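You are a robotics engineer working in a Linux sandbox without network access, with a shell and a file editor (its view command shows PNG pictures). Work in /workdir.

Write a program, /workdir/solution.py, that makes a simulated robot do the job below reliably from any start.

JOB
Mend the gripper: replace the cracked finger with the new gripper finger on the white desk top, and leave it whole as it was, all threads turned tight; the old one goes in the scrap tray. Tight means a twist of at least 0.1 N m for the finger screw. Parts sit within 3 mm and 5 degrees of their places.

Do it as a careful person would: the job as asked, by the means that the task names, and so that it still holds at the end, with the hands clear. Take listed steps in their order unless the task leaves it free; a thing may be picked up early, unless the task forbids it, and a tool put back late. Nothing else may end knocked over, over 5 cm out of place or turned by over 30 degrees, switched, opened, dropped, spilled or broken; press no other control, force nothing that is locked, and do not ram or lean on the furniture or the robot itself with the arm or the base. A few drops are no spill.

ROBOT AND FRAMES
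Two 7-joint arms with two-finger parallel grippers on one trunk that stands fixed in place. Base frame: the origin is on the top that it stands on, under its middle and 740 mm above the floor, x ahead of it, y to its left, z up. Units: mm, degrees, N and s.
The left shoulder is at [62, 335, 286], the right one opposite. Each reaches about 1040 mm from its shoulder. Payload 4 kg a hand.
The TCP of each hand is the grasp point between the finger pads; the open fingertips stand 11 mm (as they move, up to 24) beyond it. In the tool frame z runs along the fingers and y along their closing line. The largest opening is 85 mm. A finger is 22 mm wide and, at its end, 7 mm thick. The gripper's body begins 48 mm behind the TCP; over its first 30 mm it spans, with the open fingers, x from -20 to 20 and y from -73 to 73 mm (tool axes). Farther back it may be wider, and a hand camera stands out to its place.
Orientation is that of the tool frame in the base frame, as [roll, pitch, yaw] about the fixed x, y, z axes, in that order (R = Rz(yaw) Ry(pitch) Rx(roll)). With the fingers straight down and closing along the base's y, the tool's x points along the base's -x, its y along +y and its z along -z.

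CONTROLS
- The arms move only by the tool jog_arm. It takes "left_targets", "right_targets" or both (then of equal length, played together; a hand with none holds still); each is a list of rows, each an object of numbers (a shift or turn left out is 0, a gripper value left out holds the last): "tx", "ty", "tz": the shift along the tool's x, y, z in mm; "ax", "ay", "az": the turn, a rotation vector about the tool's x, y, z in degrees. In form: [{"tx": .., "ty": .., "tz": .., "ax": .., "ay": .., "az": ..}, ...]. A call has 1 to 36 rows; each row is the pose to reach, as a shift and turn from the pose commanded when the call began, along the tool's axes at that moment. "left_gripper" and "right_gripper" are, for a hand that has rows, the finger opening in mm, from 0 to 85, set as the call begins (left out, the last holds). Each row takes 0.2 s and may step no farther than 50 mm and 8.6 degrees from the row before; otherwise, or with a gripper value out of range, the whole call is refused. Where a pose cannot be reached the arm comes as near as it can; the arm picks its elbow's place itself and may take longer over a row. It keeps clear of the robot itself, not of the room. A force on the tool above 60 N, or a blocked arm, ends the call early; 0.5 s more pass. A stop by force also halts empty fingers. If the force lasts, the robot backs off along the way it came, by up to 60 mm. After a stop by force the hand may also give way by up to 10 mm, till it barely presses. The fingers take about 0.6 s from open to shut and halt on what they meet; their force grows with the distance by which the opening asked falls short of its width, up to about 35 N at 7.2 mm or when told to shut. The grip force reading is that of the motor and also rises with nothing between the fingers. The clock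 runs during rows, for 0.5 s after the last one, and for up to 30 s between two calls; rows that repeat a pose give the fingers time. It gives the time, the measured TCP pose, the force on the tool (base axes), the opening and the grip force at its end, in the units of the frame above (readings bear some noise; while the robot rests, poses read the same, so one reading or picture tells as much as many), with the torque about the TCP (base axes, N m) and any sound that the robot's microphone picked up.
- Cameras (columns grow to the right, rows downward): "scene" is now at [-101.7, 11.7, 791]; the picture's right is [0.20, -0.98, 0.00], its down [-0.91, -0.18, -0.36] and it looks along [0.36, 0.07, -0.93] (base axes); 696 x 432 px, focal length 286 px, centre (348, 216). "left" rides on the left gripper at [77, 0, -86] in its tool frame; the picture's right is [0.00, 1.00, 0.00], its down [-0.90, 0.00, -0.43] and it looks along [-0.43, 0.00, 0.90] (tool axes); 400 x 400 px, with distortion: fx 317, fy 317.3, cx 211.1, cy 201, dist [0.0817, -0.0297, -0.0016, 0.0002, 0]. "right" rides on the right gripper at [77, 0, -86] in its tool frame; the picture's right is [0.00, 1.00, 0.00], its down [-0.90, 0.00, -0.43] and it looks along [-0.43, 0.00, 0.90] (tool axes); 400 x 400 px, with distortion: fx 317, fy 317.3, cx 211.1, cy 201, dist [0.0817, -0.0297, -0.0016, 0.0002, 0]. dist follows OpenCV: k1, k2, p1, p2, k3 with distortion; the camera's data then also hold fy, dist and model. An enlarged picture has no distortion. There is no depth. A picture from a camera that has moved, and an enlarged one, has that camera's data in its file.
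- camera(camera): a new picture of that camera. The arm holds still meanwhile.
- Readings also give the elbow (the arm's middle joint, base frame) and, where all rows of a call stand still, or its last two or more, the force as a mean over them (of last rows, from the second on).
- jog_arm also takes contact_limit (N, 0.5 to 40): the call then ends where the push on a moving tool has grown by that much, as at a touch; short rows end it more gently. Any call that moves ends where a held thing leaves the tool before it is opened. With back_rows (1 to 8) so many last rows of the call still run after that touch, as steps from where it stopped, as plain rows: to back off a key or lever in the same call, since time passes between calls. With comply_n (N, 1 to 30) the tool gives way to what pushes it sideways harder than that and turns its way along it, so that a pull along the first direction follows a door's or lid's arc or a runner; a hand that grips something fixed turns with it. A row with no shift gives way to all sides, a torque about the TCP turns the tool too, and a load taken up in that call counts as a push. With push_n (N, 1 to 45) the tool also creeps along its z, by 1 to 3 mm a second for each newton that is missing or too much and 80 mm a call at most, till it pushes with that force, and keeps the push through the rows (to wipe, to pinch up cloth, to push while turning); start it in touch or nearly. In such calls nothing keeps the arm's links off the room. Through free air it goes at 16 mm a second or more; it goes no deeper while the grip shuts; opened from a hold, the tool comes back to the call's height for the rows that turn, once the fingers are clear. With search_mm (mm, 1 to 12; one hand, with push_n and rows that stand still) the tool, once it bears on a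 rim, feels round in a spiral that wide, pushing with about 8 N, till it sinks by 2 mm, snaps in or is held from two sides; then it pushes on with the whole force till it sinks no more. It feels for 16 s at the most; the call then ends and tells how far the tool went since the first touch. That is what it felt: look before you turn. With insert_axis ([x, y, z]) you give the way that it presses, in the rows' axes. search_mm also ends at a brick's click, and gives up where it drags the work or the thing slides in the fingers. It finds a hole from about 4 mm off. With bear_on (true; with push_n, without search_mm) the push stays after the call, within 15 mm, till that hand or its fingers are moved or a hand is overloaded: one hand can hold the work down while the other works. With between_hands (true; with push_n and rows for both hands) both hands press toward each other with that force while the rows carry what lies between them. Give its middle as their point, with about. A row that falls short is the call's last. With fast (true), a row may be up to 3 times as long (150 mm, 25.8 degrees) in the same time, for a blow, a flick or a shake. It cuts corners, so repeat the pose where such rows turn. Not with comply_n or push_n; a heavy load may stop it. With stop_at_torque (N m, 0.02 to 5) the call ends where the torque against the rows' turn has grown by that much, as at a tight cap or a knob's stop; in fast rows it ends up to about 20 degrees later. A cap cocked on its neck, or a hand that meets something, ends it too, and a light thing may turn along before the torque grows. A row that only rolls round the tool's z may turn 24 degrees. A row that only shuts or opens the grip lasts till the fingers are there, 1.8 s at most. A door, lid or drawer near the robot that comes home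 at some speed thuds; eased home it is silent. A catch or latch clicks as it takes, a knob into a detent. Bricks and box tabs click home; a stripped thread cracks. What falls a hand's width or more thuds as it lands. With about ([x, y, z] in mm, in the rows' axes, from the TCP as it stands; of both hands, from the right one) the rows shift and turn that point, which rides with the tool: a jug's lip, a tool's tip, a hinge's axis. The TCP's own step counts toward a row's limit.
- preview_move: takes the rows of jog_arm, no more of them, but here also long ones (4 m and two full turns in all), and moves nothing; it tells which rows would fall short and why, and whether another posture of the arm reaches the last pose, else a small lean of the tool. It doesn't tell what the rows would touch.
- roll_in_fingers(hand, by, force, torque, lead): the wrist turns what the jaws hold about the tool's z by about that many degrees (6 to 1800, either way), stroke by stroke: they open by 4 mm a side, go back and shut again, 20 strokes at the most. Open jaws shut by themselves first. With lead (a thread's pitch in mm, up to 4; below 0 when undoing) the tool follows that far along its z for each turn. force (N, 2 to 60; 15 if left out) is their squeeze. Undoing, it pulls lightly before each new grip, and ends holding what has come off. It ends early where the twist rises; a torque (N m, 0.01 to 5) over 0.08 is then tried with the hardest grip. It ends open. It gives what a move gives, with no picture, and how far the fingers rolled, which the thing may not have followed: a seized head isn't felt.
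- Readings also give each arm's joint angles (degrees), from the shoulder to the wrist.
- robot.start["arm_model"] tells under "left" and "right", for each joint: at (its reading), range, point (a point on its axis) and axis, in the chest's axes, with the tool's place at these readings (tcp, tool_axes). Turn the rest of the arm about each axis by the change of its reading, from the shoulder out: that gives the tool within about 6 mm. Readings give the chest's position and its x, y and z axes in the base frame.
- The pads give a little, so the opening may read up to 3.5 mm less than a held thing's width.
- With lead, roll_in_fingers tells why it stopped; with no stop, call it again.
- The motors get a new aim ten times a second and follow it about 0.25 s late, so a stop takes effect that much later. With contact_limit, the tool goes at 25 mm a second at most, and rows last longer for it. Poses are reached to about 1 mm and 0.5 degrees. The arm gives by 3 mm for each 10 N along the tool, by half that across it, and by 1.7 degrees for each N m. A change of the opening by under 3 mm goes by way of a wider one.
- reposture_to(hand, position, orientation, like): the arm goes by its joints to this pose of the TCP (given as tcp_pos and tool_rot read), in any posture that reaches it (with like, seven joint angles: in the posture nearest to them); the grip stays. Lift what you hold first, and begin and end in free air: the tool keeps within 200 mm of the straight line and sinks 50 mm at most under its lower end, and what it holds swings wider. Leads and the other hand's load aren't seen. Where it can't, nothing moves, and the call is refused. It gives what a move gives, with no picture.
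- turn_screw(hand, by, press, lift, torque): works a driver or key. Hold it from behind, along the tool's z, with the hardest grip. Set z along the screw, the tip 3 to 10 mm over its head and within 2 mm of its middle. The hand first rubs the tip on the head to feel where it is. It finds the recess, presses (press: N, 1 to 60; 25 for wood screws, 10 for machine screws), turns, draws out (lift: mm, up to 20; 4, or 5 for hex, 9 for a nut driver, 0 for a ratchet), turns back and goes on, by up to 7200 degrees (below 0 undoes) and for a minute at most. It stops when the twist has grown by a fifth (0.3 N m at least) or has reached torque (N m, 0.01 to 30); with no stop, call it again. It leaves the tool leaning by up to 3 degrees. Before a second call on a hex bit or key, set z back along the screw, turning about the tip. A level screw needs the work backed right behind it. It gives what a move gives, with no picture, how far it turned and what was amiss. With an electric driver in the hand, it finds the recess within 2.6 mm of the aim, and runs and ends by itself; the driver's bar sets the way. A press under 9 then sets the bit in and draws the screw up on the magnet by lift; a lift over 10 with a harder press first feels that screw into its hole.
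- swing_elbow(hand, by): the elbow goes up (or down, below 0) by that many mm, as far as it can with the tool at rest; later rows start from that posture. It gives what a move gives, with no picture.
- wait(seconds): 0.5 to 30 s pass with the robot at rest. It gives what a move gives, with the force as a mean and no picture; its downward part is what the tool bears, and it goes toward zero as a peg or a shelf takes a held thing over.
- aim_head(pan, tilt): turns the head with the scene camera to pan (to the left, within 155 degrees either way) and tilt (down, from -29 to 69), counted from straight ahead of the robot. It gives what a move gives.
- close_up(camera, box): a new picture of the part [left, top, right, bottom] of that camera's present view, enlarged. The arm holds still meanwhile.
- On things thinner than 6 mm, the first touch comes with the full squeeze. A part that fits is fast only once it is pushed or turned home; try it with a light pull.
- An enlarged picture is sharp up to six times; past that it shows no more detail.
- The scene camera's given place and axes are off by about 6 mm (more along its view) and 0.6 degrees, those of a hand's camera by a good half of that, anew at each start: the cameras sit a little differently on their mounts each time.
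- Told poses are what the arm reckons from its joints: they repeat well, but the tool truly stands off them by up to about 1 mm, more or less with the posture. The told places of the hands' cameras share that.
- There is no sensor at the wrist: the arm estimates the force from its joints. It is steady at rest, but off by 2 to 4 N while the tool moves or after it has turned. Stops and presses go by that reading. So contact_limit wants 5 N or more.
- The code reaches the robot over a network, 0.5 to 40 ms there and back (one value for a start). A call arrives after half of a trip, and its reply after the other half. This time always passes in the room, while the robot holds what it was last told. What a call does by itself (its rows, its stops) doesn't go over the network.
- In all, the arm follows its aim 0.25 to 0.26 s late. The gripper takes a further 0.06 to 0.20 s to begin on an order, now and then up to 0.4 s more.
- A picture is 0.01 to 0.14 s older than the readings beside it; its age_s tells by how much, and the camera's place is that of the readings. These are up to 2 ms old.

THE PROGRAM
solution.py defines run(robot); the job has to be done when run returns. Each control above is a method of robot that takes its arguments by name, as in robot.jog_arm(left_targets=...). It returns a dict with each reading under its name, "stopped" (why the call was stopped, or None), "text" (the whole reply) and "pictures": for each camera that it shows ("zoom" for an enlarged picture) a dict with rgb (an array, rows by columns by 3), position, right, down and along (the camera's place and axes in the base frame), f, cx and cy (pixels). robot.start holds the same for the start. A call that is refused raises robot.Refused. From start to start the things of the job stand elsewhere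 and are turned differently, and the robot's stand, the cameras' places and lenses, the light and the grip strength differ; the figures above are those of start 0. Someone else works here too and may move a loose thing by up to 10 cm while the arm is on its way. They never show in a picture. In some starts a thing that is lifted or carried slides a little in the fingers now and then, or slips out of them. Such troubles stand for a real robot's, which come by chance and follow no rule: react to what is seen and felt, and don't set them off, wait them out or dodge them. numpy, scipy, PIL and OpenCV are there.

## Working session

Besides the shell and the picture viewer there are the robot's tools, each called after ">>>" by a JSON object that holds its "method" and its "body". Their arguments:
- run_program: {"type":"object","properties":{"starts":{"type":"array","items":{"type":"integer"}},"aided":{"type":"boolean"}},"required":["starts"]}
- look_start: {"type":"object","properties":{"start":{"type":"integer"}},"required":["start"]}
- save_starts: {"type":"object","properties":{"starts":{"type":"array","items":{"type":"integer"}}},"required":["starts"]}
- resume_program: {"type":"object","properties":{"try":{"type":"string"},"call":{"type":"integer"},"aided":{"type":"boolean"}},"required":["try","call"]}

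Start 0 reads:
time_s: 0.0
left_tcp_pos: [543.3, 21.6, 318.4]
left_tool_rot: [-180.0, 0.0, 180.0]
left_wrist_force: [0.0, 0.0, 0.0]
left_wrist_torque: [0.0, 0.0, 0.0]
left_opening: 85.3
left_grasp_force: 0.0
left_joint angles: [26.0, 39.0, -15.5, 49.7, 9.7, 92.4, 142.2]
left_elbow: [299.0, 218.9, 614.1]
right_tcp_pos: [351.3, -295.1, 355.3]
right_tool_rot: [179.9, -0.1, 179.9]
right_wrist_force: [0.0, 0.0, 0.0]
right_wrist_torque: [0.0, 0.0, 0.0]
right_opening: 85.3
right_grasp_force: 0.0
right_joint angles: [110.7, -32.2, 64.9, 101.4, 28.8, 93.1, 132.1]
right_elbow: [146.1, -531.9, 645.0]
chest position: [-0.2, -0.2, 285.8]
chest axes: [[1.0, 0.0, 0.0], [0.0, 1.0, 0.0], [0.0, 0.0, 1.0]]
head pan, tilt: [11.3, 68.8]
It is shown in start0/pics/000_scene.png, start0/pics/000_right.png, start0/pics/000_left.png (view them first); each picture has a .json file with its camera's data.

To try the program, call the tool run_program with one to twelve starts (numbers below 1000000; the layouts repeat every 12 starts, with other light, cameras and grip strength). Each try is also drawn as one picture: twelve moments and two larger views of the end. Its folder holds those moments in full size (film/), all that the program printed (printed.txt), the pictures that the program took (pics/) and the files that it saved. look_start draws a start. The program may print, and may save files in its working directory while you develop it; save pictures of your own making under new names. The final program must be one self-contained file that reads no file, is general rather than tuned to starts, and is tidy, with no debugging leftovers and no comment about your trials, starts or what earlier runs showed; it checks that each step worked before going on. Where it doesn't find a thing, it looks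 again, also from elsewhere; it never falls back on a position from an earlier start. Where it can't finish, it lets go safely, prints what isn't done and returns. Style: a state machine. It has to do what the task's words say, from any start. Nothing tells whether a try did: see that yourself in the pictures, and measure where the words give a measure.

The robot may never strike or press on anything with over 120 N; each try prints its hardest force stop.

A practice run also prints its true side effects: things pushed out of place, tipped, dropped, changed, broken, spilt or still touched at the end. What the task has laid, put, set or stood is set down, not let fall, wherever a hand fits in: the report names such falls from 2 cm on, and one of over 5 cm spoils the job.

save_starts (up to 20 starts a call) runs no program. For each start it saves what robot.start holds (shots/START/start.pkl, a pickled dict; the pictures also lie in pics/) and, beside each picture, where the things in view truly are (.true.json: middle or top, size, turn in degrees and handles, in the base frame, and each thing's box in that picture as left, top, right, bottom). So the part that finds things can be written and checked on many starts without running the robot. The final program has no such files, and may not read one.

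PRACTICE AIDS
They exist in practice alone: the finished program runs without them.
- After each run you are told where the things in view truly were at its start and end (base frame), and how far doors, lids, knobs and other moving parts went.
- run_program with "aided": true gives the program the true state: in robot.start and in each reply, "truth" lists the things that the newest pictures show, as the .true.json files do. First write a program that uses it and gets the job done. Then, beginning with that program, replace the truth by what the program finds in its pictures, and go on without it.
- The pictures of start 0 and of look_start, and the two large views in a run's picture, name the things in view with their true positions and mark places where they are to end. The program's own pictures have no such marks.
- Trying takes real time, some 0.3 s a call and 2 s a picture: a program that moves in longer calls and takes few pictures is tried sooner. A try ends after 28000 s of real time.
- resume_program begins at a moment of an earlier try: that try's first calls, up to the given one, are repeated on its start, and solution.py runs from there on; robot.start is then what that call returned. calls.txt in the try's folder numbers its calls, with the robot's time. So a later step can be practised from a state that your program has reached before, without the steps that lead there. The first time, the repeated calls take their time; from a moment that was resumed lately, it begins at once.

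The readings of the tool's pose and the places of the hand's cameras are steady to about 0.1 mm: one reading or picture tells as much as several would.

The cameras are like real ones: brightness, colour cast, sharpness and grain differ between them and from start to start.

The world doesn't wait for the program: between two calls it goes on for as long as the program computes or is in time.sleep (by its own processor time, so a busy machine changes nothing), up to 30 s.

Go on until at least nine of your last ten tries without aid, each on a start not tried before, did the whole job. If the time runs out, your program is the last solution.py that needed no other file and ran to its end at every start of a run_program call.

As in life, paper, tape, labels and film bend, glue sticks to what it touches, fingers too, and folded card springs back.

```bash
cd /workdir; ls -laR . | head -50; cat start0/pics/*.json; nproc; free -g; python3 -V; pip list 2>/dev/null
```

```text
.:
total 16
drwxr-xr-x  4 agent agent 4096 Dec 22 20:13 .
drwxr-xr-x 22 root  root  4096 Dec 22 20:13 ..
drwxr-xr-x  2 agent agent 4096 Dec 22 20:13 pics
drwxr-xr-x  3 agent agent 4096 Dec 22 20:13 start0

./pics:
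total 8
drwxr-xr-x 2 agent agent 4096 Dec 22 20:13 .
drwxr-xr-x 4 agent agent 4096 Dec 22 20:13 ..

./start0:
total 12
drwxr-xr-x 3 agent agent 4096 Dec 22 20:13 .
drwxr-xr-x 4 agent agent 4096 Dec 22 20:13 ..
drwxr-xr-x 2 agent agent 4096 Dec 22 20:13 pics

./start0/pics:
total 768
drwxr-xr-x 2 agent agent   4096 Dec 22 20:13 .
drwxr-xr-x 3 agent agent   4096 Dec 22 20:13 ..
-rw-r--r-- 1 agent agent    270 Jan  1  1970 000_left.json
-rw-r--r-- 1 agent agent 202501 Jan  1  1970 000_left.png
-rw-r--r-- 1 agent agent    272 Jan  1  1970 000_right.json
-rw-r--r-- 1 agent agent 203368 Jan  1  1970 000_right.png
-rw-r--r-- 1 agent agent    194 Jan  1  1970 000_scene.json
-rw-r--r-- 1 agent agent 352797 Jan  1  1970 000_scene.png
{"position": [465.8, 21.5, 404.7], "right": [-0.0005, 1.0, 0.0005], "down": [0.9023, 0.0002, 0.4311], "along": [0.4311, 0.0007, -0.9023], "f": 317.0, "cx": 211.1, "cy": 201.0, "fy": 317.3, "dist": [0.0817, -0.0297, -0.0016, 0.0002, 0], "model": "radial", "age_s": 0.025}{"position": [275.2, -295.0, 442.3], "right": [0.0004, 1.0, 0.0007], "down": [0.9031, -0.0007, 0.4293], "along": [0.4293, 0.0005, -0.9031], "f": 317.0, "cx": 211.1, "cy": 201.0, "fy": 317.3, "dist": [0.0817, -0.0297, -0.0016, 0.0002, 0], "model": "radial", "age_s": 0.025}{"position": [-101.7, 11.7, 791.0], "right": [0.1965, -0.9805, 0.0], "down": [-0.9139, -0.1831, -0.3624], "along": [0.3553, 0.0712, -0.932], "f": 285.6, "cx": 348.0, "cy": 216.0, "age_s": 0.039}2
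               total        used        free      shared  buff/cache   available
Mem:               3           0           3           0           0           3
Swap:              0           0           0
Python 3.13.15
```

View /workdir/start0/pics/000_scene.png

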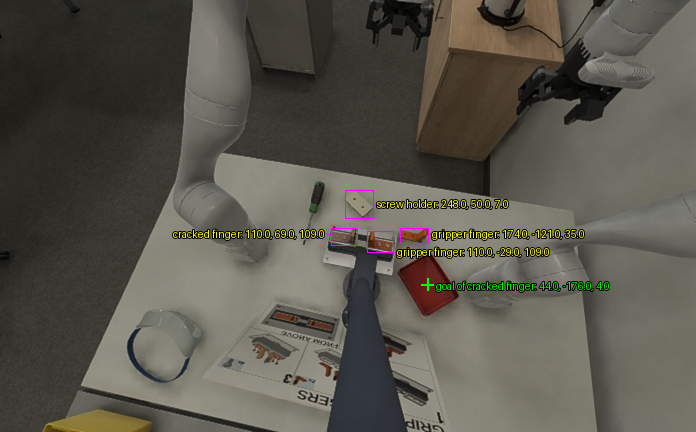

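View /workdir/start0/pics/000_right.png

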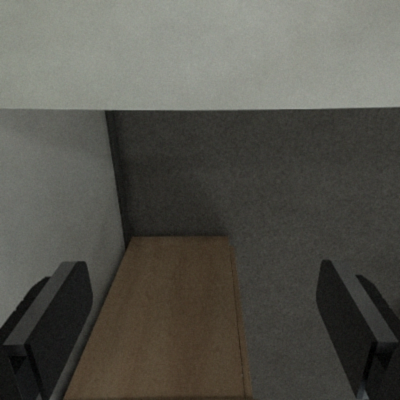

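View /workdir/start0/pics/000_left.png

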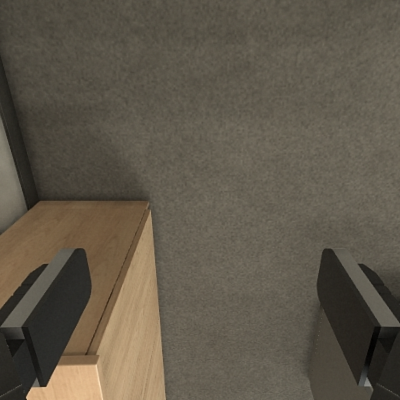

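>>> {"method": "save_starts", "body": {"starts": [0,1,2,3,4,5,6,7,8,9,10,11]}}

```text
shots/0: start.pkl, pics/000_scene.true.json, pics/000_right.true.json, pics/000_left.true.json
shots/1: start.pkl, pics/000_scene.true.json, pics/000_right.true.json, pics/000_left.true.json
shots/2: start.pkl, pics/000_scene.true.json, pics/000_right.true.json, pics/000_left.true.json
shots/3: start.pkl, pics/000_scene.true.json, pics/000_right.true.json, pics/000_left.true.json
shots/4: start.pkl, pics/000_scene.true.json, pics/000_right.true.json, pics/000_left.true.json
shots/5: start.pkl, pics/000_scene.true.json, pics/000_right.true.json, pics/000_left.true.json
shots/6: start.pkl, pics/000_scene.true.json, pics/000_right.true.json, pics/000_left.true.json
shots/7: start.pkl, pics/000_scene.true.json, pics/000_right.true.json, pics/000_left.true.json
shots/8: start.pkl, pics/000_scene.true.json, pics/000_right.true.json, pics/000_left.true.json
shots/9: start.pkl, pics/000_scene.true.json, pics/000_right.true.json, pics/000_left.true.json
shots/10: start.pkl, pics/000_scene.true.json, pics/000_right.true.json, pics/000_left.true.json
shots/11: start.pkl, pics/000_scene.true.json, pics/000_right.true.json, pics/000_left.true.json
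```

>>> {"method": "look_start", "body": {"start": 1}}

```text
time_s: 0.0
left_tcp_pos: [391.2, 241.4, 327.0]
left_tool_rot: [179.8, 0.1, -180.0]
left_wrist_force: [0.0, 0.0, 0.0]
left_wrist_torque: [0.0, 0.0, 0.0]
left_opening: 85.1
left_grasp_force: 0.0
left_joint angles: [-5.5, 5.9, -22.7, 97.1, 2.5, 77.4, 162.3]
left_elbow: [100.0, 340.0, 705.0]
right_tcp_pos: [372.8, -49.7, 344.8]
right_tool_rot: [179.9, 0.0, 180.0]
right_wrist_force: [0.0, 0.0, 0.0]
right_wrist_torque: [0.0, 0.0, 0.0]
right_opening: 85.1
right_grasp_force: 0.1
right_joint angles: [34.0, 15.3, -10.4, 81.9, 2.7, 82.9, 135.7]
right_elbow: [154.0, -273.2, 692.1]
chest position: [0.1, -0.2, 285.9]
chest axes: [[1.0, 0.0, 0.0], [0.0, 1.0, 0.0], [0.0, 0.0, 1.0]]
head pan, tilt: [4.0, 71.7]
pictures: runs/002_start1/pics/000_scene.png, runs/002_start1/pics/000_right.png, runs/002_start1/pics/000_left.png
```

```bash
cd /workdir; for i in 0 1 2; do echo $i; cat shots/$i/pics/000_scene.true.json; echo; done; python3 -c "
import pickle
d=pickle.load(open('shots/0/start.pkl','rb'))
for k,v in d.items():
    if k!='pictures': print(k,':',v)
print({k:{a:(b if a!='rgb' else b.shape) for a,b in v.items()} for k,v in d['pictures'].items()})
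"
python3 -c "
from PIL import Image
for j in range(2):
  W=Image.new('RGB',(696*2,432*3))
  for i in range(6):
    W.paste(Image.open(f'shots/{i+6*j}/pics/000_scene.png'),((i%2)*696,(i//2)*432))
  W.save(f'pics/all{j}.png')
"
```

```text
0
{"time_s": 0.0, "things": [{"name": "gripper finger", "centre": [174.0, -121.0, 35.0], "size": [64.0, 24.0, 70.0], "yaw": 86.0, "tilt": 0, "foot_top_z": [0.0, 70.0], "box": [400, 228, 428, 243]}, {"name": "gripper finger", "centre": [110.0, -29.0, 109.0], "size": [64.0, 24.0, 70.0], "yaw": -90.0, "tilt": 0, "foot_top_z": [74.0, 144.0], "box": [367, 231, 393, 252]}, {"name": "cracked finger", "centre": [110.0, 69.0, 109.0], "size": [64.0, 24.0, 70.0], "yaw": 90.0, "tilt": 0, "foot_top_z": [74.0, 144.0], "box": [331, 228, 357, 245]}, {"name": "scrap tray", "top": [44.0, -176.0, 4.0], "size": [132.0, 102.0], "yaw": 39.0}, {"name": "screw holder", "centre": [248.0, 50.0, 7.0], "size": [80.0, 44.0, 13.0], "yaw": 54.0, "tilt": 0, "foot_top_z": [0.0, 13.0], "box": [345, 190, 373, 218]}]}
1
{"time_s": 0.0, "things": [{"name": "gripper finger", "centre": [44.0, 112.0, 35.0], "size": [64.0, 24.0, 70.0], "yaw": -66.0, "tilt": 0, "foot_top_z": [0.0, 70.0], "box": [286, 245, 320, 265]}, {"name": "gripper finger", "centre": [190.0, 29.0, 109.0], "size": [64.0, 24.0, 70.0], "yaw": 90.0, "tilt": 0, "foot_top_z": [74.0, 144.0], "box": [331, 170, 362, 193]}, {"name": "cracked finger", "centre": [190.0, -69.0, 109.0], "size": [64.0, 24.0, 70.0], "yaw": -90.0, "tilt": 0, "foot_top_z": [74.0, 144.0], "box": [375, 171, 405, 196]}, {"name": "scrap tray", "top": [213.0, 232.0, 4.0], "size": [132.0, 102.0], "yaw": -92.0}, {"name": "leaflet", "centre": [464.0, -40.0, 133.0], "size": [420.0, 193.0, 265.0], "yaw": -83.0, "tilt": 0, "foot_top_z": [0.0, 265.0], "box":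 [283, 0, 492, 139]}, {"name": "scrap tray", "centre": [213.0, 232.0, 14.0], "size": [140.0, 110.0, 28.0], "yaw": -92.0, "tilt": 0, "foot_top_z": [0.0, 28.0], "box": [228, 157, 295, 207]}, {"name": "cross screwdriver", "centre": [209.0, -229.0, 15.0], "size": [204.0, 34.0, 31.0], "yaw": -33.0, "tilt": 0, "foot_top_z": [0.0, 31.0], "handles": [[161.0, -199.0, 15.0]], "box": [427, 167, 475, 232]}, {"name": "screw holder", "centre": [91.0, -64.0, 7.0], "size": [80.0, 44.0, 13.0], "yaw": -70.0, "tilt": 0, "foot_top_z": [0.0, 13.0], "box": [366, 226, 402, 254]}]}
2
{"time_s": 0.0, "things": [{"name": "gripper finger", "centre": [116.0, -109.0, 35.0], "size": [64.0, 24.0, 70.0], "yaw": -176.0, "tilt": 0, "foot_top_z": [0.0, 70.0], "box": [315, 236, 338, 268]}, {"name": "gripper finger", "centre": [190.0, -171.0, 109.0], "size": [64.0, 24.0, 70.0], "yaw": 90.0, "tilt": 0, "foot_top_z": [74.0, 144.0], "box": [317, 189, 344, 221]}, {"name": "cracked finger", "centre": [190.0, -269.0, 109.0], "size": [64.0, 24.0, 70.0], "yaw": -90.0, "tilt": 0, "foot_top_z": [74.0, 144.0], "box": [350, 179, 375, 201]}, {"name": "scrap tray", "top": [246.0, 14.0, 4.0], "size": [132.0, 102.0], "yaw": -85.0}, {"name": "leaflet", "centre": [485.0, -238.0, 133.0], "size": [420.0, 193.0, 265.0], "yaw": -83.0, "tilt": 0, "foot_top_z": [0.0, 265.0], "box": [191, 15, 370, 198]}, {"name": "safety goggles", "centre": [530.0, -660.0, 37.0], "size": [164.0, 159.0, 76.0], "yaw": -105.0, "tilt": 1, "foot_top_z": [-1.0, 76.0], "box": [374, 50, 428, 90]}, {"name": "cross screwdriver", "centre": [189.0, -438.0, 15.0], "size": [204.0, 34.0, 31.0], "yaw": -2.0, "tilt": 0, "foot_top_z": [0.0, 31.0], "handles": [[132.0, -437.0, 15.0]], "box": [389, 149, 404, 166]}, {"name": "scrap tray", "centre": [246.0, 14.0, 14.0],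 "size": [140.0, 110.0, 28.0], "yaw": -85.0, "tilt": 0, "foot_top_z": [0.0, 28.0], "box": [227, 209, 294, 271]}]}
stopped : None
text : time_s: 0.0
left_tcp_pos: [543.3, 21.6, 318.4]
left_tool_rot: [-180.0, 0.0, 180.0]
left_wrist_force: [0.0, 0.0, 0.0]
left_wrist_torque: [0.0, 0.0, 0.0]
left_opening: 85.3
left_grasp_force: 0.0
left_joint angles: [26.0, 39.0, -15.5, 49.7, 9.7, 92.4, 142.2]
left_elbow: [299.0, 218.9, 614.1]
right_tcp_pos: [351.3, -295.1, 355.3]
right_tool_rot: [179.9, -0.1, 179.9]
right_wrist_force: [0.0, 0.0, 0.0]
right_wrist_torque: [0.0, 0.0, 0.0]
right_opening: 85.3
right_grasp_force: 0.0
right_joint angles: [110.7, -32.2, 64.9, 101.4, 28.8, 93.1, 132.1]
right_elbow: [146.1, -531.9, 645.0]
chest position: [-0.2, -0.2, 285.8]
chest axes: [[1.0, 0.0, 0.0], [0.0, 1.0, 0.0], [0.0, 0.0, 1.0]]
head pan, tilt: [11.3, 68.8]
time_s : 0.0
left_tcp_pos : [543.3, 21.6, 318.4]
left_tool_rot : [-180.0, 0.0, 180.0]
left_wrist_force : [0.0, 0.0, 0.0]
left_wrist_torque : [0.0, 0.0, 0.0]
left_opening : 85.3
left_grasp_force : 0.0
left_joint angles : [26.0, 39.0, -15.5, 49.7, 9.7, 92.4, 142.2]
left_elbow : [299.0, 218.9, 614.1]
right_tcp_pos : [351.3, -295.1, 355.3]
right_tool_rot : [179.9, -0.1, 179.9]
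right_wrist_force : [0.0, 0.0, 0.0]
right_wrist_torque : [0.0, 0.0, 0.0]
right_opening : 85.3
right_grasp_force : 0.0
right_joint angles : [110.7, -32.2, 64.9, 101.4, 28.8, 93.1, 132.1]
right_elbow : [146.1, -531.9, 645.0]
chest position : [-0.2, -0.2, 285.8]
chest axes : [[1.0, 0.0, 0.0], [0.0, 1.0, 0.0], [0.0, 0.0, 1.0]]
head pan, tilt : [11.3, 68.8]
arm_model : {'left': {'at': [26.04, 38.99, -15.52, 49.66, 9.73, 92.38, 142.19], 'range': [[-175.0, 175.0], [-126.0, 126.0], [-175.0, 175.0], [2.0, 145.0], [-175.0, 175.0], [-117.0, 117.0], [-175.0, 175.0]], 'point': [[60.0, 330.0, -128.3], [62.4, 334.8, 0.0], [184.1, 282.4, 163.6], [299.1, 219.4, 328.1], [459.7, 86.8, 337.8], [543.2, 21.7, 342.1], [543.1, 21.7, 174.7]], 'axis': [[0.0, 0.0, -1.0], [0.439, 0.8985, 0.0], [0.5653, -0.2762, 0.7773], [0.6099, 0.7744, -0.1683], [0.7893, -0.6127, 0.041], [0.6132, 0.79, 0.0006], [0.0, 0.0007, -1.0]], 'slides': [False, False, False, False, False, False, False], 'tcp': [543.2, 21.8, 32.6], 'tool_axes': [[-1.0, 0.0001, 0.0], [0.0001, 1.0, 0.0007], [0.0, 0.0007, -1.0]]}, 'right': {'at': [110.67, -32.25, 64.93, 101.41, 28.82, 93.13, 132.05], 'range': [[-175.0, 175.0], [-126.0, 126.0], [-175.0, 175.0], [2.0, 145.0], [-175.0, 175.0], [-117.0, 117.0], [-175.0, 175.0]], 'point': [[60.0, -330.0, -128.3], [65.0, -328.1, 0.0], [110.6, -430.9, 178.0], [146.0, -532.3, 359.0], [281.3, -374.3, 373.4], [352.1, -295.7, 379.1], [351.7, -295.3, 211.7]], 'axis': [[0.0, 0.0, 1.0], [-0.9356, -0.353, 0.0], [-0.1883, 0.4992, -0.8458], [-0.6668, 0.5672, 0.4833], [-0.6695, -0.7408, -0.0543], [-0.742, 0.6704, 0.0022], [0.0017, -0.0013, 1.0]], 'slides': [False, False, False, False, False, False, False], 'tcp': [351.4, -295.2, 69.6], 'tool_axes': [[-1.0, 0.0009, 0.0018], [0.0009, 1.0, 0.0013], [-0.0017, 0.0013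, -1.0]]}}
{'scene': {'position': array([-101.7,   11.7,  791. ]), 'right': array([ 0.1965, -0.9805,  0.    ]), 'down': array([-0.9139, -0.1831, -0.3624]), 'along': array([ 0.3553,  0.0712, -0.932 ]), 'f': 285.6, 'cx': 348.0, 'cy': 216.0, 'age_s': 0.039, 'rgb': (432, 696, 3)}, 'right': {'position': array([ 275.2, -295. ,  442.3]), 'right': array([4.e-04, 1.e+00, 7.e-04]), 'down': array([ 9.031e-01, -7.000e-04,  4.293e-01]), 'along': array([ 4.293e-01,  5.000e-04, -9.031e-01]), 'f': 317.0, 'cx': 211.1, 'cy': 201.0, 'fy': 317.3, 'dist': array([ 0.0817, -0.0297, -0.0016,  0.0002,  0.    ]), 'model': 'radial', 'age_s': 0.025, 'rgb': (400, 400, 3)}, 'left': {'position': array([465.8,  21.5, 404.7]), 'right': array([-5.e-04,  1.e+00,  5.e-04]), 'down': array([9.023e-01, 2.000e-04, 4.311e-01]), 'along': array([ 4.311e-01,  7.000e-04, -9.023e-01]), 'f': 317.0, 'cx': 211.1, 'cy': 201.0, 'fy': 317.3, 'dist': array([ 0.0817, -0.0297, -0.0016,  0.0002,  0.    ]), 'model': 'radial', 'age_s': 0.025, 'rgb': (400, 400, 3)}}
```

View /workdir/pics/all0.png

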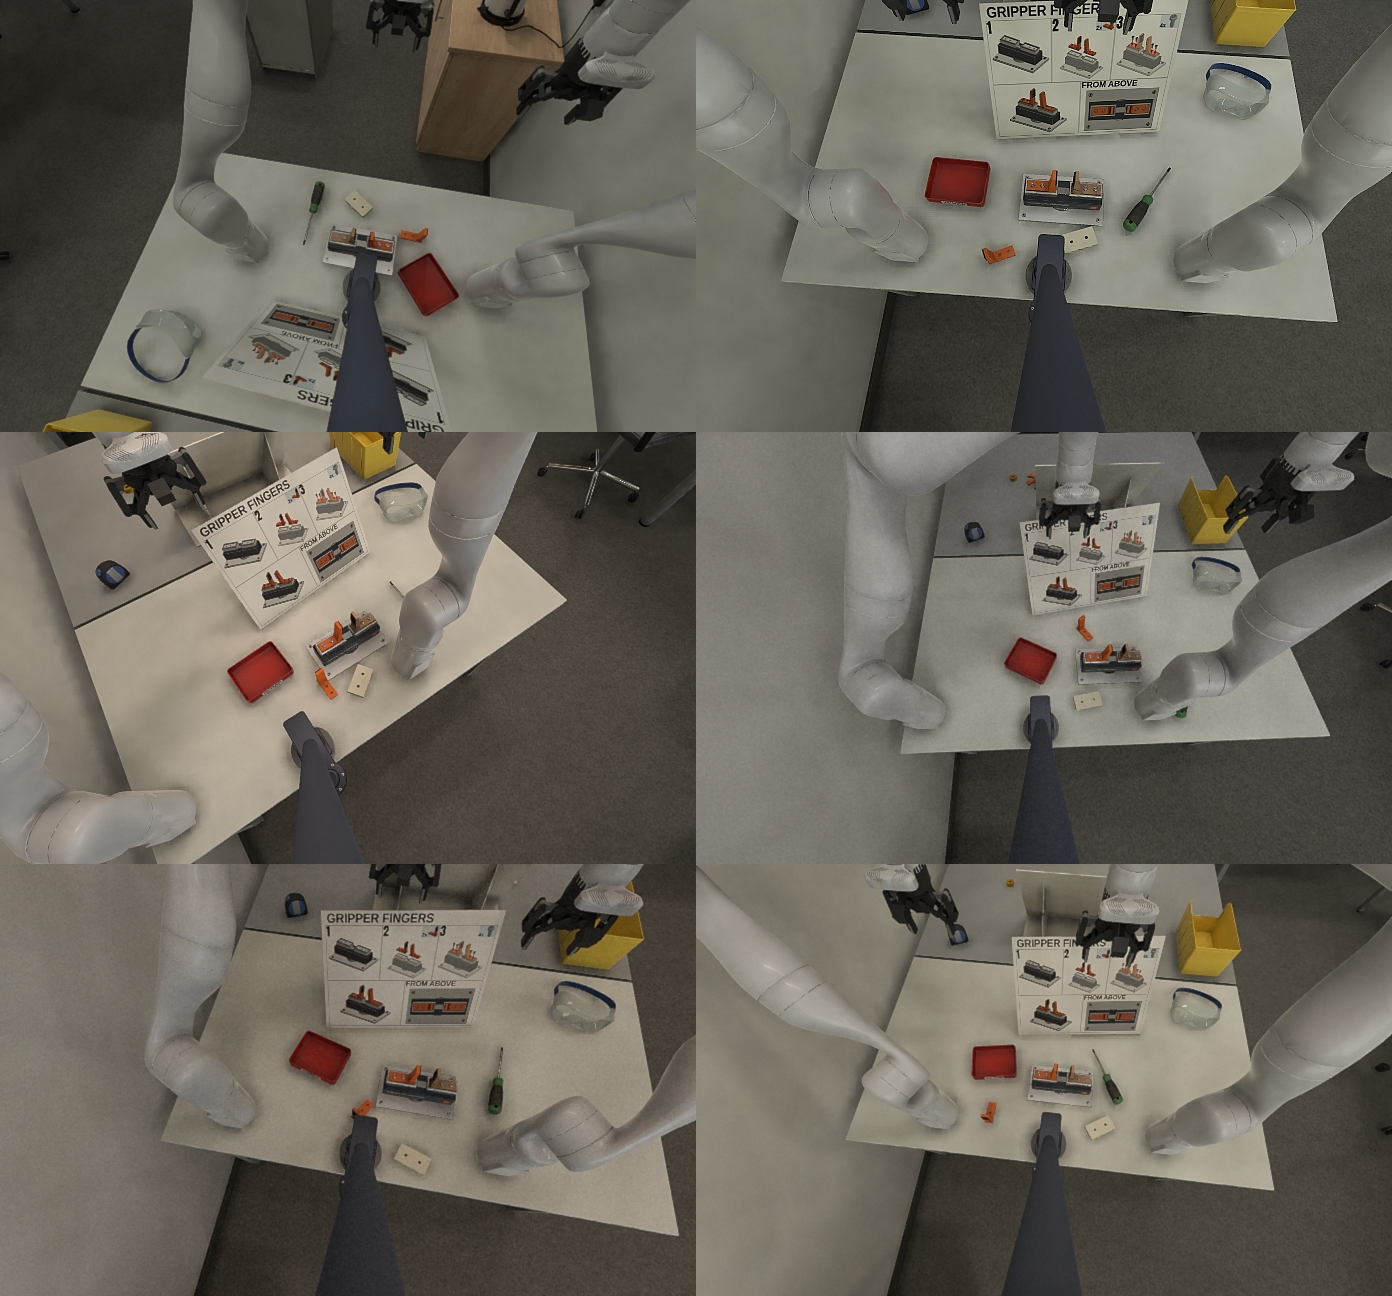

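View /workdir/pics/all1.png

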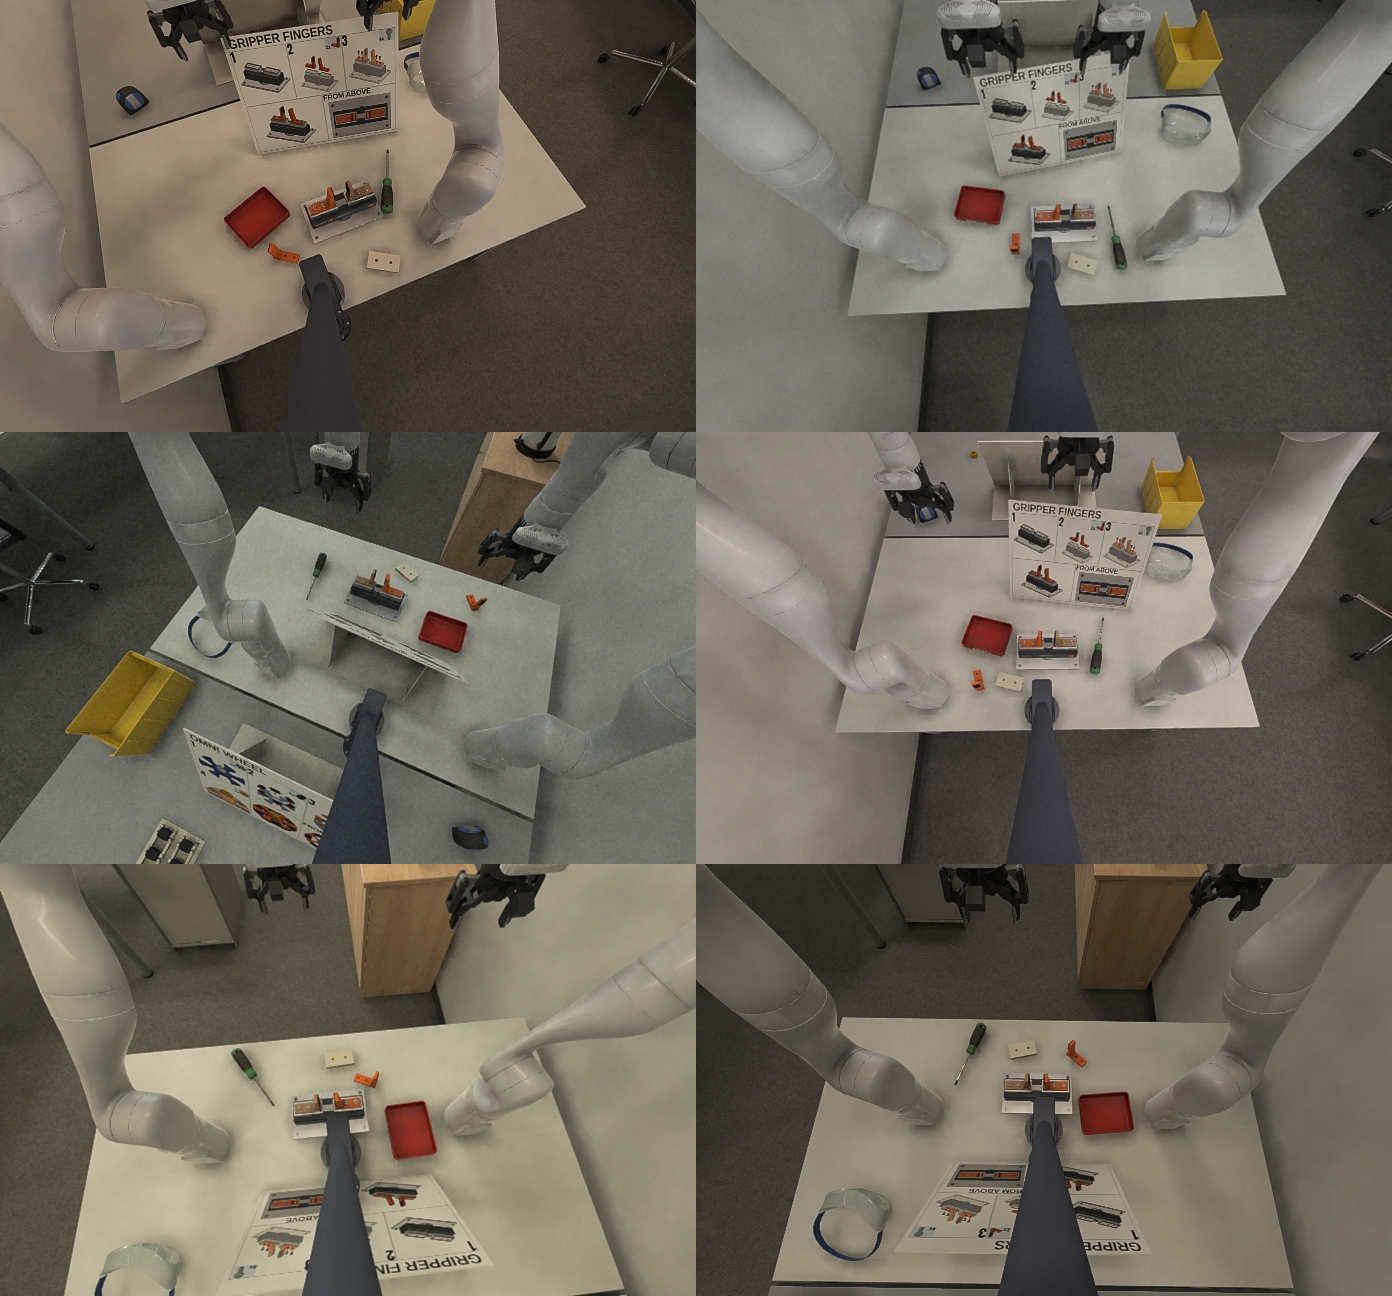

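```bash
cd /workdir; python3 -c "
import json,pickle
for i in range(12):
    d=pickle.load(open(f'shots/{i}/start.pkl','rb'))
    print('==',i,d['left_tcp_pos'],d['right_tcp_pos'],d['head pan, tilt'], d['pictures']['scene']['position'],d['pictures']['scene']['f'],d['pictures']['left']['f'],d['pictures']['left']['cx'],d['pictures']['left']['cy'],d['pictures']['left']['dist'], d['chest position'])
    seen=set()
    for c in ['scene','left','right']:
      for t in json.load(open(f'shots/{i}/pics/000_{c}.true.json'))['things']:
        s=f\"{t['name']} {t.get('centre',t.get('top'))} yaw {t['yaw']} tilt {t.get('tilt')} {t.get('handles','')}\"
        if s not in seen and 'top' not in t: print('   ',s)
        seen.add(s)
"
```

```text
== 0 [543.3, 21.6, 318.4] [351.3, -295.1, 355.3] [11.3, 68.8] [-101.7   11.7  791. ] 285.6 317.0 211.1 201.0 [ 0.0817 -0.0297 -0.0016  0.0002  0.    ] [-0.2, -0.2, 285.8]
    gripper finger [174.0, -121.0, 35.0] yaw 86.0 tilt 0 
    gripper finger [110.0, -29.0, 109.0] yaw -90.0 tilt 0 
    cracked finger [110.0, 69.0, 109.0] yaw 90.0 tilt 0 
    screw holder [248.0, 50.0, 7.0] yaw 54.0 tilt 0 
== 1 [391.2, 241.4, 327.0] [372.8, -49.7, 344.8] [4.0, 71.7] [-106.2    3.7  791.7] 346.0 317.0 211.1 201.0 [ 0.0817 -0.0297 -0.0016  0.0002  0.    ] [0.1, -0.2, 285.9]
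    gripper finger [44.0, 112.0, 35.0] yaw -66.0 tilt 0 
    gripper finger [190.0, 29.0, 109.0] yaw 90.0 tilt 0 
    cracked finger [190.0, -69.0, 109.0] yaw -90.0 tilt 0 
    leaflet [464.0, -40.0, 133.0] yaw -83.0 tilt 0 
    scrap tray [213.0, 232.0, 14.0] yaw -92.0 tilt 0 
    cross screwdriver [209.0, -229.0, 15.0] yaw -33.0 tilt 0 [[161.0, -199.0, 15.0]]
    screw holder [91.0, -64.0, 7.0] yaw -70.0 tilt 0 
== 2 [459.6, -17.6, 360.6] [377.8, -496.9, 366.1] [-33.5, 66.7] [-109.3  -33.6  796.6] 315.7 317.0 211.1 201.0 [ 0.0817 -0.0297 -0.0016  0.0002  0.    ] [-0.2, 0.0, 285.8]
    gripper finger [116.0, -109.0, 35.0] yaw -176.0 tilt 0 
    gripper finger [190.0, -171.0, 109.0] yaw 90.0 tilt 0 
    cracked finger [190.0, -269.0, 109.0] yaw -90.0 tilt 0 
    leaflet [485.0, -238.0, 133.0] yaw -83.0 tilt 0 
    safety goggles [530.0, -660.0, 37.0] yaw -105.0 tilt 1 
    cross screwdriver [189.0, -438.0, 15.0] yaw -2.0 tilt 0 [[132.0, -437.0, 15.0]]
    scrap tray [246.0, 14.0, 14.0] yaw -85.0 tilt 0 
== 3 [451.8, -85.6, 295.9] [386.7, -493.4, 361.4] [-2.3, 65.4] [-97.4  -2.5 798.1] 266.0 317.0 211.1 201.0 [ 0.0817 -0.0297 -0.0016  0.0002  0.    ] [0.0, 0.0, 285.8]
    gripper finger [309.0, -158.0, 35.0] yaw -145.0 tilt 0 
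    gripper finger [190.0, -171.0, 109.0] yaw 90.0 tilt 0 
    cracked finger [190.0, -269.0, 109.0] yaw -90.0 tilt 0 
    leaflet [512.0, -175.0, 133.0] yaw -81.0 tilt 0 
    safety goggles [530.0, -660.0, 37.0] yaw -105.0 tilt 1 
    scrap tray [211.0, 25.0, 14.0] yaw 62.0 tilt 0 
== 4 [543.4, 5.6, 284.8] [445.5, -311.2, 287.1] [10.1, 68.8] [-102.9   10.1  794.5] 314.0 317.0 211.1 201.0 [ 0.0817 -0.0297 -0.0016  0.0002  0.    ] [0.2, -0.1, 285.9]
    gripper finger [113.0, 12.0, 35.0] yaw -32.0 tilt 0 
    gripper finger [190.0, -71.0, 109.0] yaw 90.0 tilt 0 
    cracked finger [190.0, -169.0, 109.0] yaw -90.0 tilt 0 
    leaflet [470.0, -38.0, 133.0] yaw -80.0 tilt 0 
    cross screwdriver [261.0, -330.0, 15.0] yaw -7.0 tilt 0 [[205.0, -324.0, 15.0]]
    safety goggles [530.0, -560.0, 37.0] yaw -105.0 tilt 1 
    leaflet [841.0, -120.0, 133.0] yaw 90.0 tilt 0 
    scrap tray [238.0, 148.0, 14.0] yaw -106.0 tilt 0 
== 5 [430.6, 332.3, 332.9] [367.1, -83.5, 357.4] [6.3, 68.8] [-102.3    6.4  794.5] 265.9 317.0 211.1 201.0 [ 0.0817 -0.0297 -0.0016  0.0002  0.    ] [0.1, -0.0, 285.9]
    gripper finger [79.0, 186.0, 35.0] yaw -1.0 tilt 0 
    gripper finger [190.0, 29.0, 109.0] yaw 90.0 tilt 0 
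    cracked finger [190.0, -69.0, 109.0] yaw -90.0 tilt 0 
    leaflet [479.0, -56.0, 133.0] yaw -83.0 tilt 0 
    cross screwdriver [239.0, -158.0, 15.0] yaw 26.0 tilt 0 [[188.0, -183.0, 15.0]]
    scrap tray [242.0, 201.0, 14.0] yaw -80.0 tilt 0 
== 6 [541.5, 47.4, 289.5] [478.4, -356.0, 283.2] [-21.6, 68.8] [-106.1  -21.3  794.5] 310.5 317.0 211.1 201.0 [ 0.0817 -0.0297 -0.0016  0.0002  0.    ] [-0.0, 0.0, 285.9]
    gripper finger [126.0, 57.0, 35.0] yaw -124.0 tilt 0 
    gripper finger [190.0, -71.0, 109.0] yaw 90.0 tilt 0 
    cracked finger [190.0, -169.0, 109.0] yaw -90.0 tilt 0 
    leaflet [499.0, -184.0, 133.0] yaw -101.0 tilt 0 
    safety goggles [530.0, -560.0, 37.0] yaw -105.0 tilt 1 
    cross screwdriver [226.0, -271.0, 15.0] yaw -25.0 tilt 0 [[175.0, -247.0, 15.0]]
    scrap tray [253.0, 94.0, 14.0] yaw 113.0 tilt 0 
    leaflet [841.0, -120.0, 133.0] yaw 90.0 tilt 0 
    tape measure [760.0, 340.0, 33.0] yaw 115.0 tilt 1 
== 7 [364.4, 92.5, 370.4] [430.4, -162.4, 308.6] [-2.5, 71.6] [-106.1   -2.3  791.7] 268.3 317.0 211.1 201.0 [ 0.0817 -0.0297 -0.0016  0.0002  0.    ] [0.1, -0.1, 285.8]
    gripper finger [83.0, 78.0, 35.0] yaw -1.0 tilt 0 
    gripper finger [140.0, -21.0, 109.0] yaw 90.0 tilt 0 
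    cracked finger [140.0, -119.0, 109.0] yaw -90.0 tilt 0 
    leaflet [442.0, -60.0, 133.0] yaw -80.0 tilt 0 
    scrap tray [208.0, 186.0, 14.0] yaw -101.0 tilt 0 
    safety goggles [480.0, -510.0, 37.0] yaw -105.0 tilt 1 
    leaflet [791.0, -70.0, 133.0] yaw 90.0 tilt 0 
== 8 [469.8, 272.1, 297.0] [427.7, -168.3, 283.4] [22.5, 67.5] [-104.8   22.9  795.8] 259.8 317.0 211.1 201.0 [ 0.0817 -0.0297 -0.0016  0.0002  0.    ] [0.1, -0.0, 285.8]
    gripper finger [530.0, -202.0, 35.0] yaw 33.0 tilt 0 
    gripper finger [410.0, 71.0, 109.0] yaw -90.0 tilt 0 
    finger screw [410.0, 167.0, 77.0] yaw 90.0 tilt 0 
    finger screw [410.0, 189.0, 77.0] yaw 90.0 tilt 0 
    cracked finger [410.0, 169.0, 109.0] yaw 90.0 tilt 0 
    scrap tray [370.0, -132.0, 14.0] yaw 91.0 tilt 0 
    cross screwdriver [408.0, 358.0, 15.0] yaw -173.0 tilt 0 [[464.0, 366.0, 15.0]]
    leaflet [189.0, 39.0, 133.0] yaw 87.0 tilt 0 
    screw holder [564.0, 54.0, 7.0] yaw 64.0 tilt 0 
== 9 [462.3, 285.9, 277.0] [453.4, -76.2, 377.5] [-0.6, 68.8] [-1.019e+02 -5.000e-01  7.945e+02] 264.6 317.0 211.1 201.0 [ 0.0817 -0.0297 -0.0016  0.0002  0.    ] [0.1, -0.0, 285.7]
    gripper finger [98.0, 194.0, 35.0] yaw 15.0 tilt 0 
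    gripper finger [190.0, 29.0, 109.0] yaw 90.0 tilt 0 
    cracked finger [190.0, -69.0, 109.0] yaw -90.0 tilt 0 
    leaflet [460.0, -114.0, 133.0] yaw -98.0 tilt 0 
    scrap tray [243.0, 173.0, 14.0] yaw -105.0 tilt 0 
    tape measure [760.0, 440.0, 33.0] yaw 115.0 tilt 1 
== 10 [538.9, 72.0, 283.6] [347.2, -301.8, 375.7] [-5.7, 68.8] [-102.3   -5.8  794.5] 302.6 317.0 211.1 201.0 [ 0.0817 -0.0297 -0.0016  0.0002  0.    ] [0.1, -0.1, 286.0]
    gripper finger [193.0, -88.0, 35.0] yaw 63.0 tilt 0 
    gripper finger [110.0, -29.0, 109.0] yaw -90.0 tilt 0 
    cracked finger [110.0, 69.0, 109.0] yaw 90.0 tilt 0 
    screw holder [266.0, -21.0, 7.0] yaw 93.0 tilt 0 
    cross screwdriver [233.0, 220.0, 15.0] yaw -148.0 tilt 0 [[281.0, 250.0, 15.0]]
== 11 [360.1, 108.3, 373.4] [473.5, -389.2, 284.5] [0.8, 71.7] [-1.061e+02  7.000e-01  7.917e+02] 285.2 317.0 211.1 201.0 [ 0.0817 -0.0297 -0.0016  0.0002  0.    ] [0.2, 0.1, 285.8]
    gripper finger [222.0, -95.0, 35.0] yaw -131.0 tilt 0 
    gripper finger [110.0, -29.0, 109.0] yaw -90.0 tilt 0 
    cracked finger [110.0, 69.0, 109.0] yaw 90.0 tilt 0 
    screw holder [244.0, 67.0, 7.0] yaw 103.0 tilt 0 
    cross screwdriver [226.0, 225.0, 15.0] yaw 161.0 tilt 0 [[280.0, 206.0, 15.0]]
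```

```bash
cd /workdir; cat > solution.py <<'EOF'
import numpy as np
def run(robot):
    print([a for a in dir(robot) if not a.startswith('_')])
    r=robot.close_up(camera='scene',box=[283,0,492,140])
    print(r['text']); print({k:v for k,v in r['pictures']['zoom'].items() if k!='rgb'}, r['pictures']['zoom']['rgb'].shape, r['pictures'].keys())
    r=robot.close_up(camera='scene',box=[310,160,420,230])
    r=robot.close_up(camera='scene',box=[270,220,410,280])
    r=robot.close_up(camera='scene',box=[410,155,490,240])
    r=robot.close_up(camera='scene',box=[380,75,470,135])
    r=robot.close_up(camera='scene',box=[355,10,490,80])
    r=robot.close_up(camera='scene',box=[215,145,305,215])
    print(r.get('truth'))
EOF
```

```text
(no output)
```

>>> {"method": "run_program", "body": {"starts": [1], "aided": true}}

```text
start 1: the program ran to its end; ended at 0 s after 7 calls; force stops 0; side effects: none; picture: runs/003_start1/film.png
truly, at the start (base frame, mm): gripper finger middle [44.0, 112.0, 35.0], turned -66.0 degrees; gripper finger middle [190.0, 29.0, 109.0], turned 90.0 degrees; cracked finger middle [190.0, -69.0, 109.0], turned -90.0 degrees; scrap tray top [213.0, 232.0, 4.0], turned -92.0 degrees; leaflet middle [464.0, -40.0, 133.0], turned -83.0 degrees; scrap tray middle [213.0, 232.0, 14.0], turned -92.0 degrees; cross screwdriver middle [209.0, -229.0, 15.0], turned -33.0 degrees; screw holder middle [91.0, -64.0, 7.0], turned -70.0 degrees
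truly, at the end (base frame, mm): gripper finger middle [44.0, 112.0, 35.0], turned -66.0 degrees; gripper finger middle [190.0, 29.0, 109.0], turned 90.0 degrees; cracked finger middle [190.0, -69.0, 109.0], turned -90.0 degrees; scrap tray top [213.0, 232.0, 4.0], turned -92.0 degrees; leaflet middle [464.0, -40.0, 133.0], turned -83.0 degrees; scrap tray middle [213.0, 232.0, 14.0], turned -92.0 degrees; cross screwdriver middle [209.0, -229.0, 15.0], turned -33.0 degrees; screw holder middle [91.0, -64.0, 7.0], turned -70.0 degrees
['Refused', 'start']
3.09 times; it has an f, cx and cy of its own
{'position': array([-106.2,    3.7,  791.7]), 'right': array([ 0.0701, -0.9975,  0.    ]), 'down': array([-0.9469, -0.0665, -0.3145]), 'along': array([ 0.3138,  0.022 , -0.9492]), 'f': 1067.8, 'cx': 226.1, 'cy': 666.5, 'age_s': 0.042} (432, 696, 3) dict_keys(['zoom'])
[{'name': 'gripper finger', 'centre': [44.0, 112.0, 35.0], 'size': [64.0, 24.0, 70.0], 'yaw': -66.0, 'tilt': 0, 'foot_top_z': [0.0, 70.0]}, {'name': 'gripper finger', 'centre': [190.0, 29.0, 109.0], 'size': [64.0, 24.0, 70.0], 'yaw': 90.0, 'tilt': 0, 'foot_top_z': [74.0, 144.0]}, {'name': 'cracked finger', 'centre': [190.0, -69.0, 109.0], 'size': [64.0, 24.0, 70.0], 'yaw': -90.0, 'tilt': 0, 'foot_top_z': [74.0, 144.0]}, {'name': 'scrap tray', 'top': [213.0, 232.0, 4.0], 'size': [132.0, 102.0], 'yaw': -92.0}, {'name': 'leaflet', 'centre': [464.0, -40.0, 133.0], 'size': [420.0, 193.0, 265.0], 'yaw': -83.0, 'tilt': 0, 'foot_top_z': [0.0, 265.0]}, {'name': 'scrap tray', 'centre': [213.0, 232.0, 14.0], 'size': [140.0, 110.0, 28.0], 'yaw': -92.0, 'tilt': 0, 'foot_top_z': [0.0, 28.0]}, {'name': 'cross screwdriver', 'centre': [209.0, -229.0, 15.0], 'size': [204.0, 34.0, 31.0], 'yaw': -33.0, 'tilt': 0, 'foot_top_z':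 [0.0, 31.0], 'handles': [[161.0, -199.0, 15.0]]}, {'name': 'screw holder', 'centre': [91.0, -64.0, 7.0], 'size': [80.0, 44.0, 13.0], 'yaw': -70.0, 'tilt': 0, 'foot_top_z': [0.0, 13.0]}]
```

```bash
cd /workdir; ls -R runs/003_start1; cat runs/003_start1/calls.txt; cat > mont.py <<'EOF'
import sys
from PIL import Image, ImageDraw
def mont(files,out,cols=2,scale=1.0):
    ims=[Image.open(f).convert('RGB') for f in files]
    if scale!=1: ims=[i.resize((int(i.width*scale),int(i.height*scale)),Image.LANCZOS) for i in ims]
    w=max(i.width for i in ims);h=max(i.height for i in ims)
    rows=(len(ims)+cols-1)//cols
    W=Image.new('RGB',(w*cols,h*rows))
    for k,i in enumerate(ims):
        d=ImageDraw.Draw(i); d.text((2,2),'/'.join(files[k].split('/')[-3:]).replace('/pics/',' ').replace('.png',''),fill=(0,255,255))
        W.paste(i,((k%cols)*w,(k//cols)*h))
    W.save(out)
if __name__=='__main__':
    mont(sys.argv[4:],sys.argv[1],int(sys.argv[2]),float(sys.argv[3]))
EOF
python3 mont.py pics/m.png 2 1 $(ls runs/003_start1/pics/*zoom*.png | head -6)
```

```text
runs/003_start1:
calls.txt
film
film.png
pics
printed.txt
solution.py

runs/003_start1/film:
00_0s.png
01_0s.png
02_0s.png
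03_0s.png
04_0s.png
05_0s.png
06_0s.png
07_0s.png
08_0s.png
09_0s.png
10_0s.png
11_0s.png

runs/003_start1/pics:
000_left.json
000_left.png
000_right.json
000_right.png
000_scene.json
000_scene.png
001_zoom.json
001_zoom.png
002_zoom.json
002_zoom.png
003_zoom.json
003_zoom.png
004_zoom.json
004_zoom.png
005_zoom.json
005_zoom.png
006_zoom.json
006_zoom.png
007_zoom.json
007_zoom.png
1 0.0 s close_up
2 0.1 s close_up
3 0.1 s close_up
4 0.1 s close_up
5 0.1 s close_up
6 0.1 s close_up
7 0.1 s close_up
```

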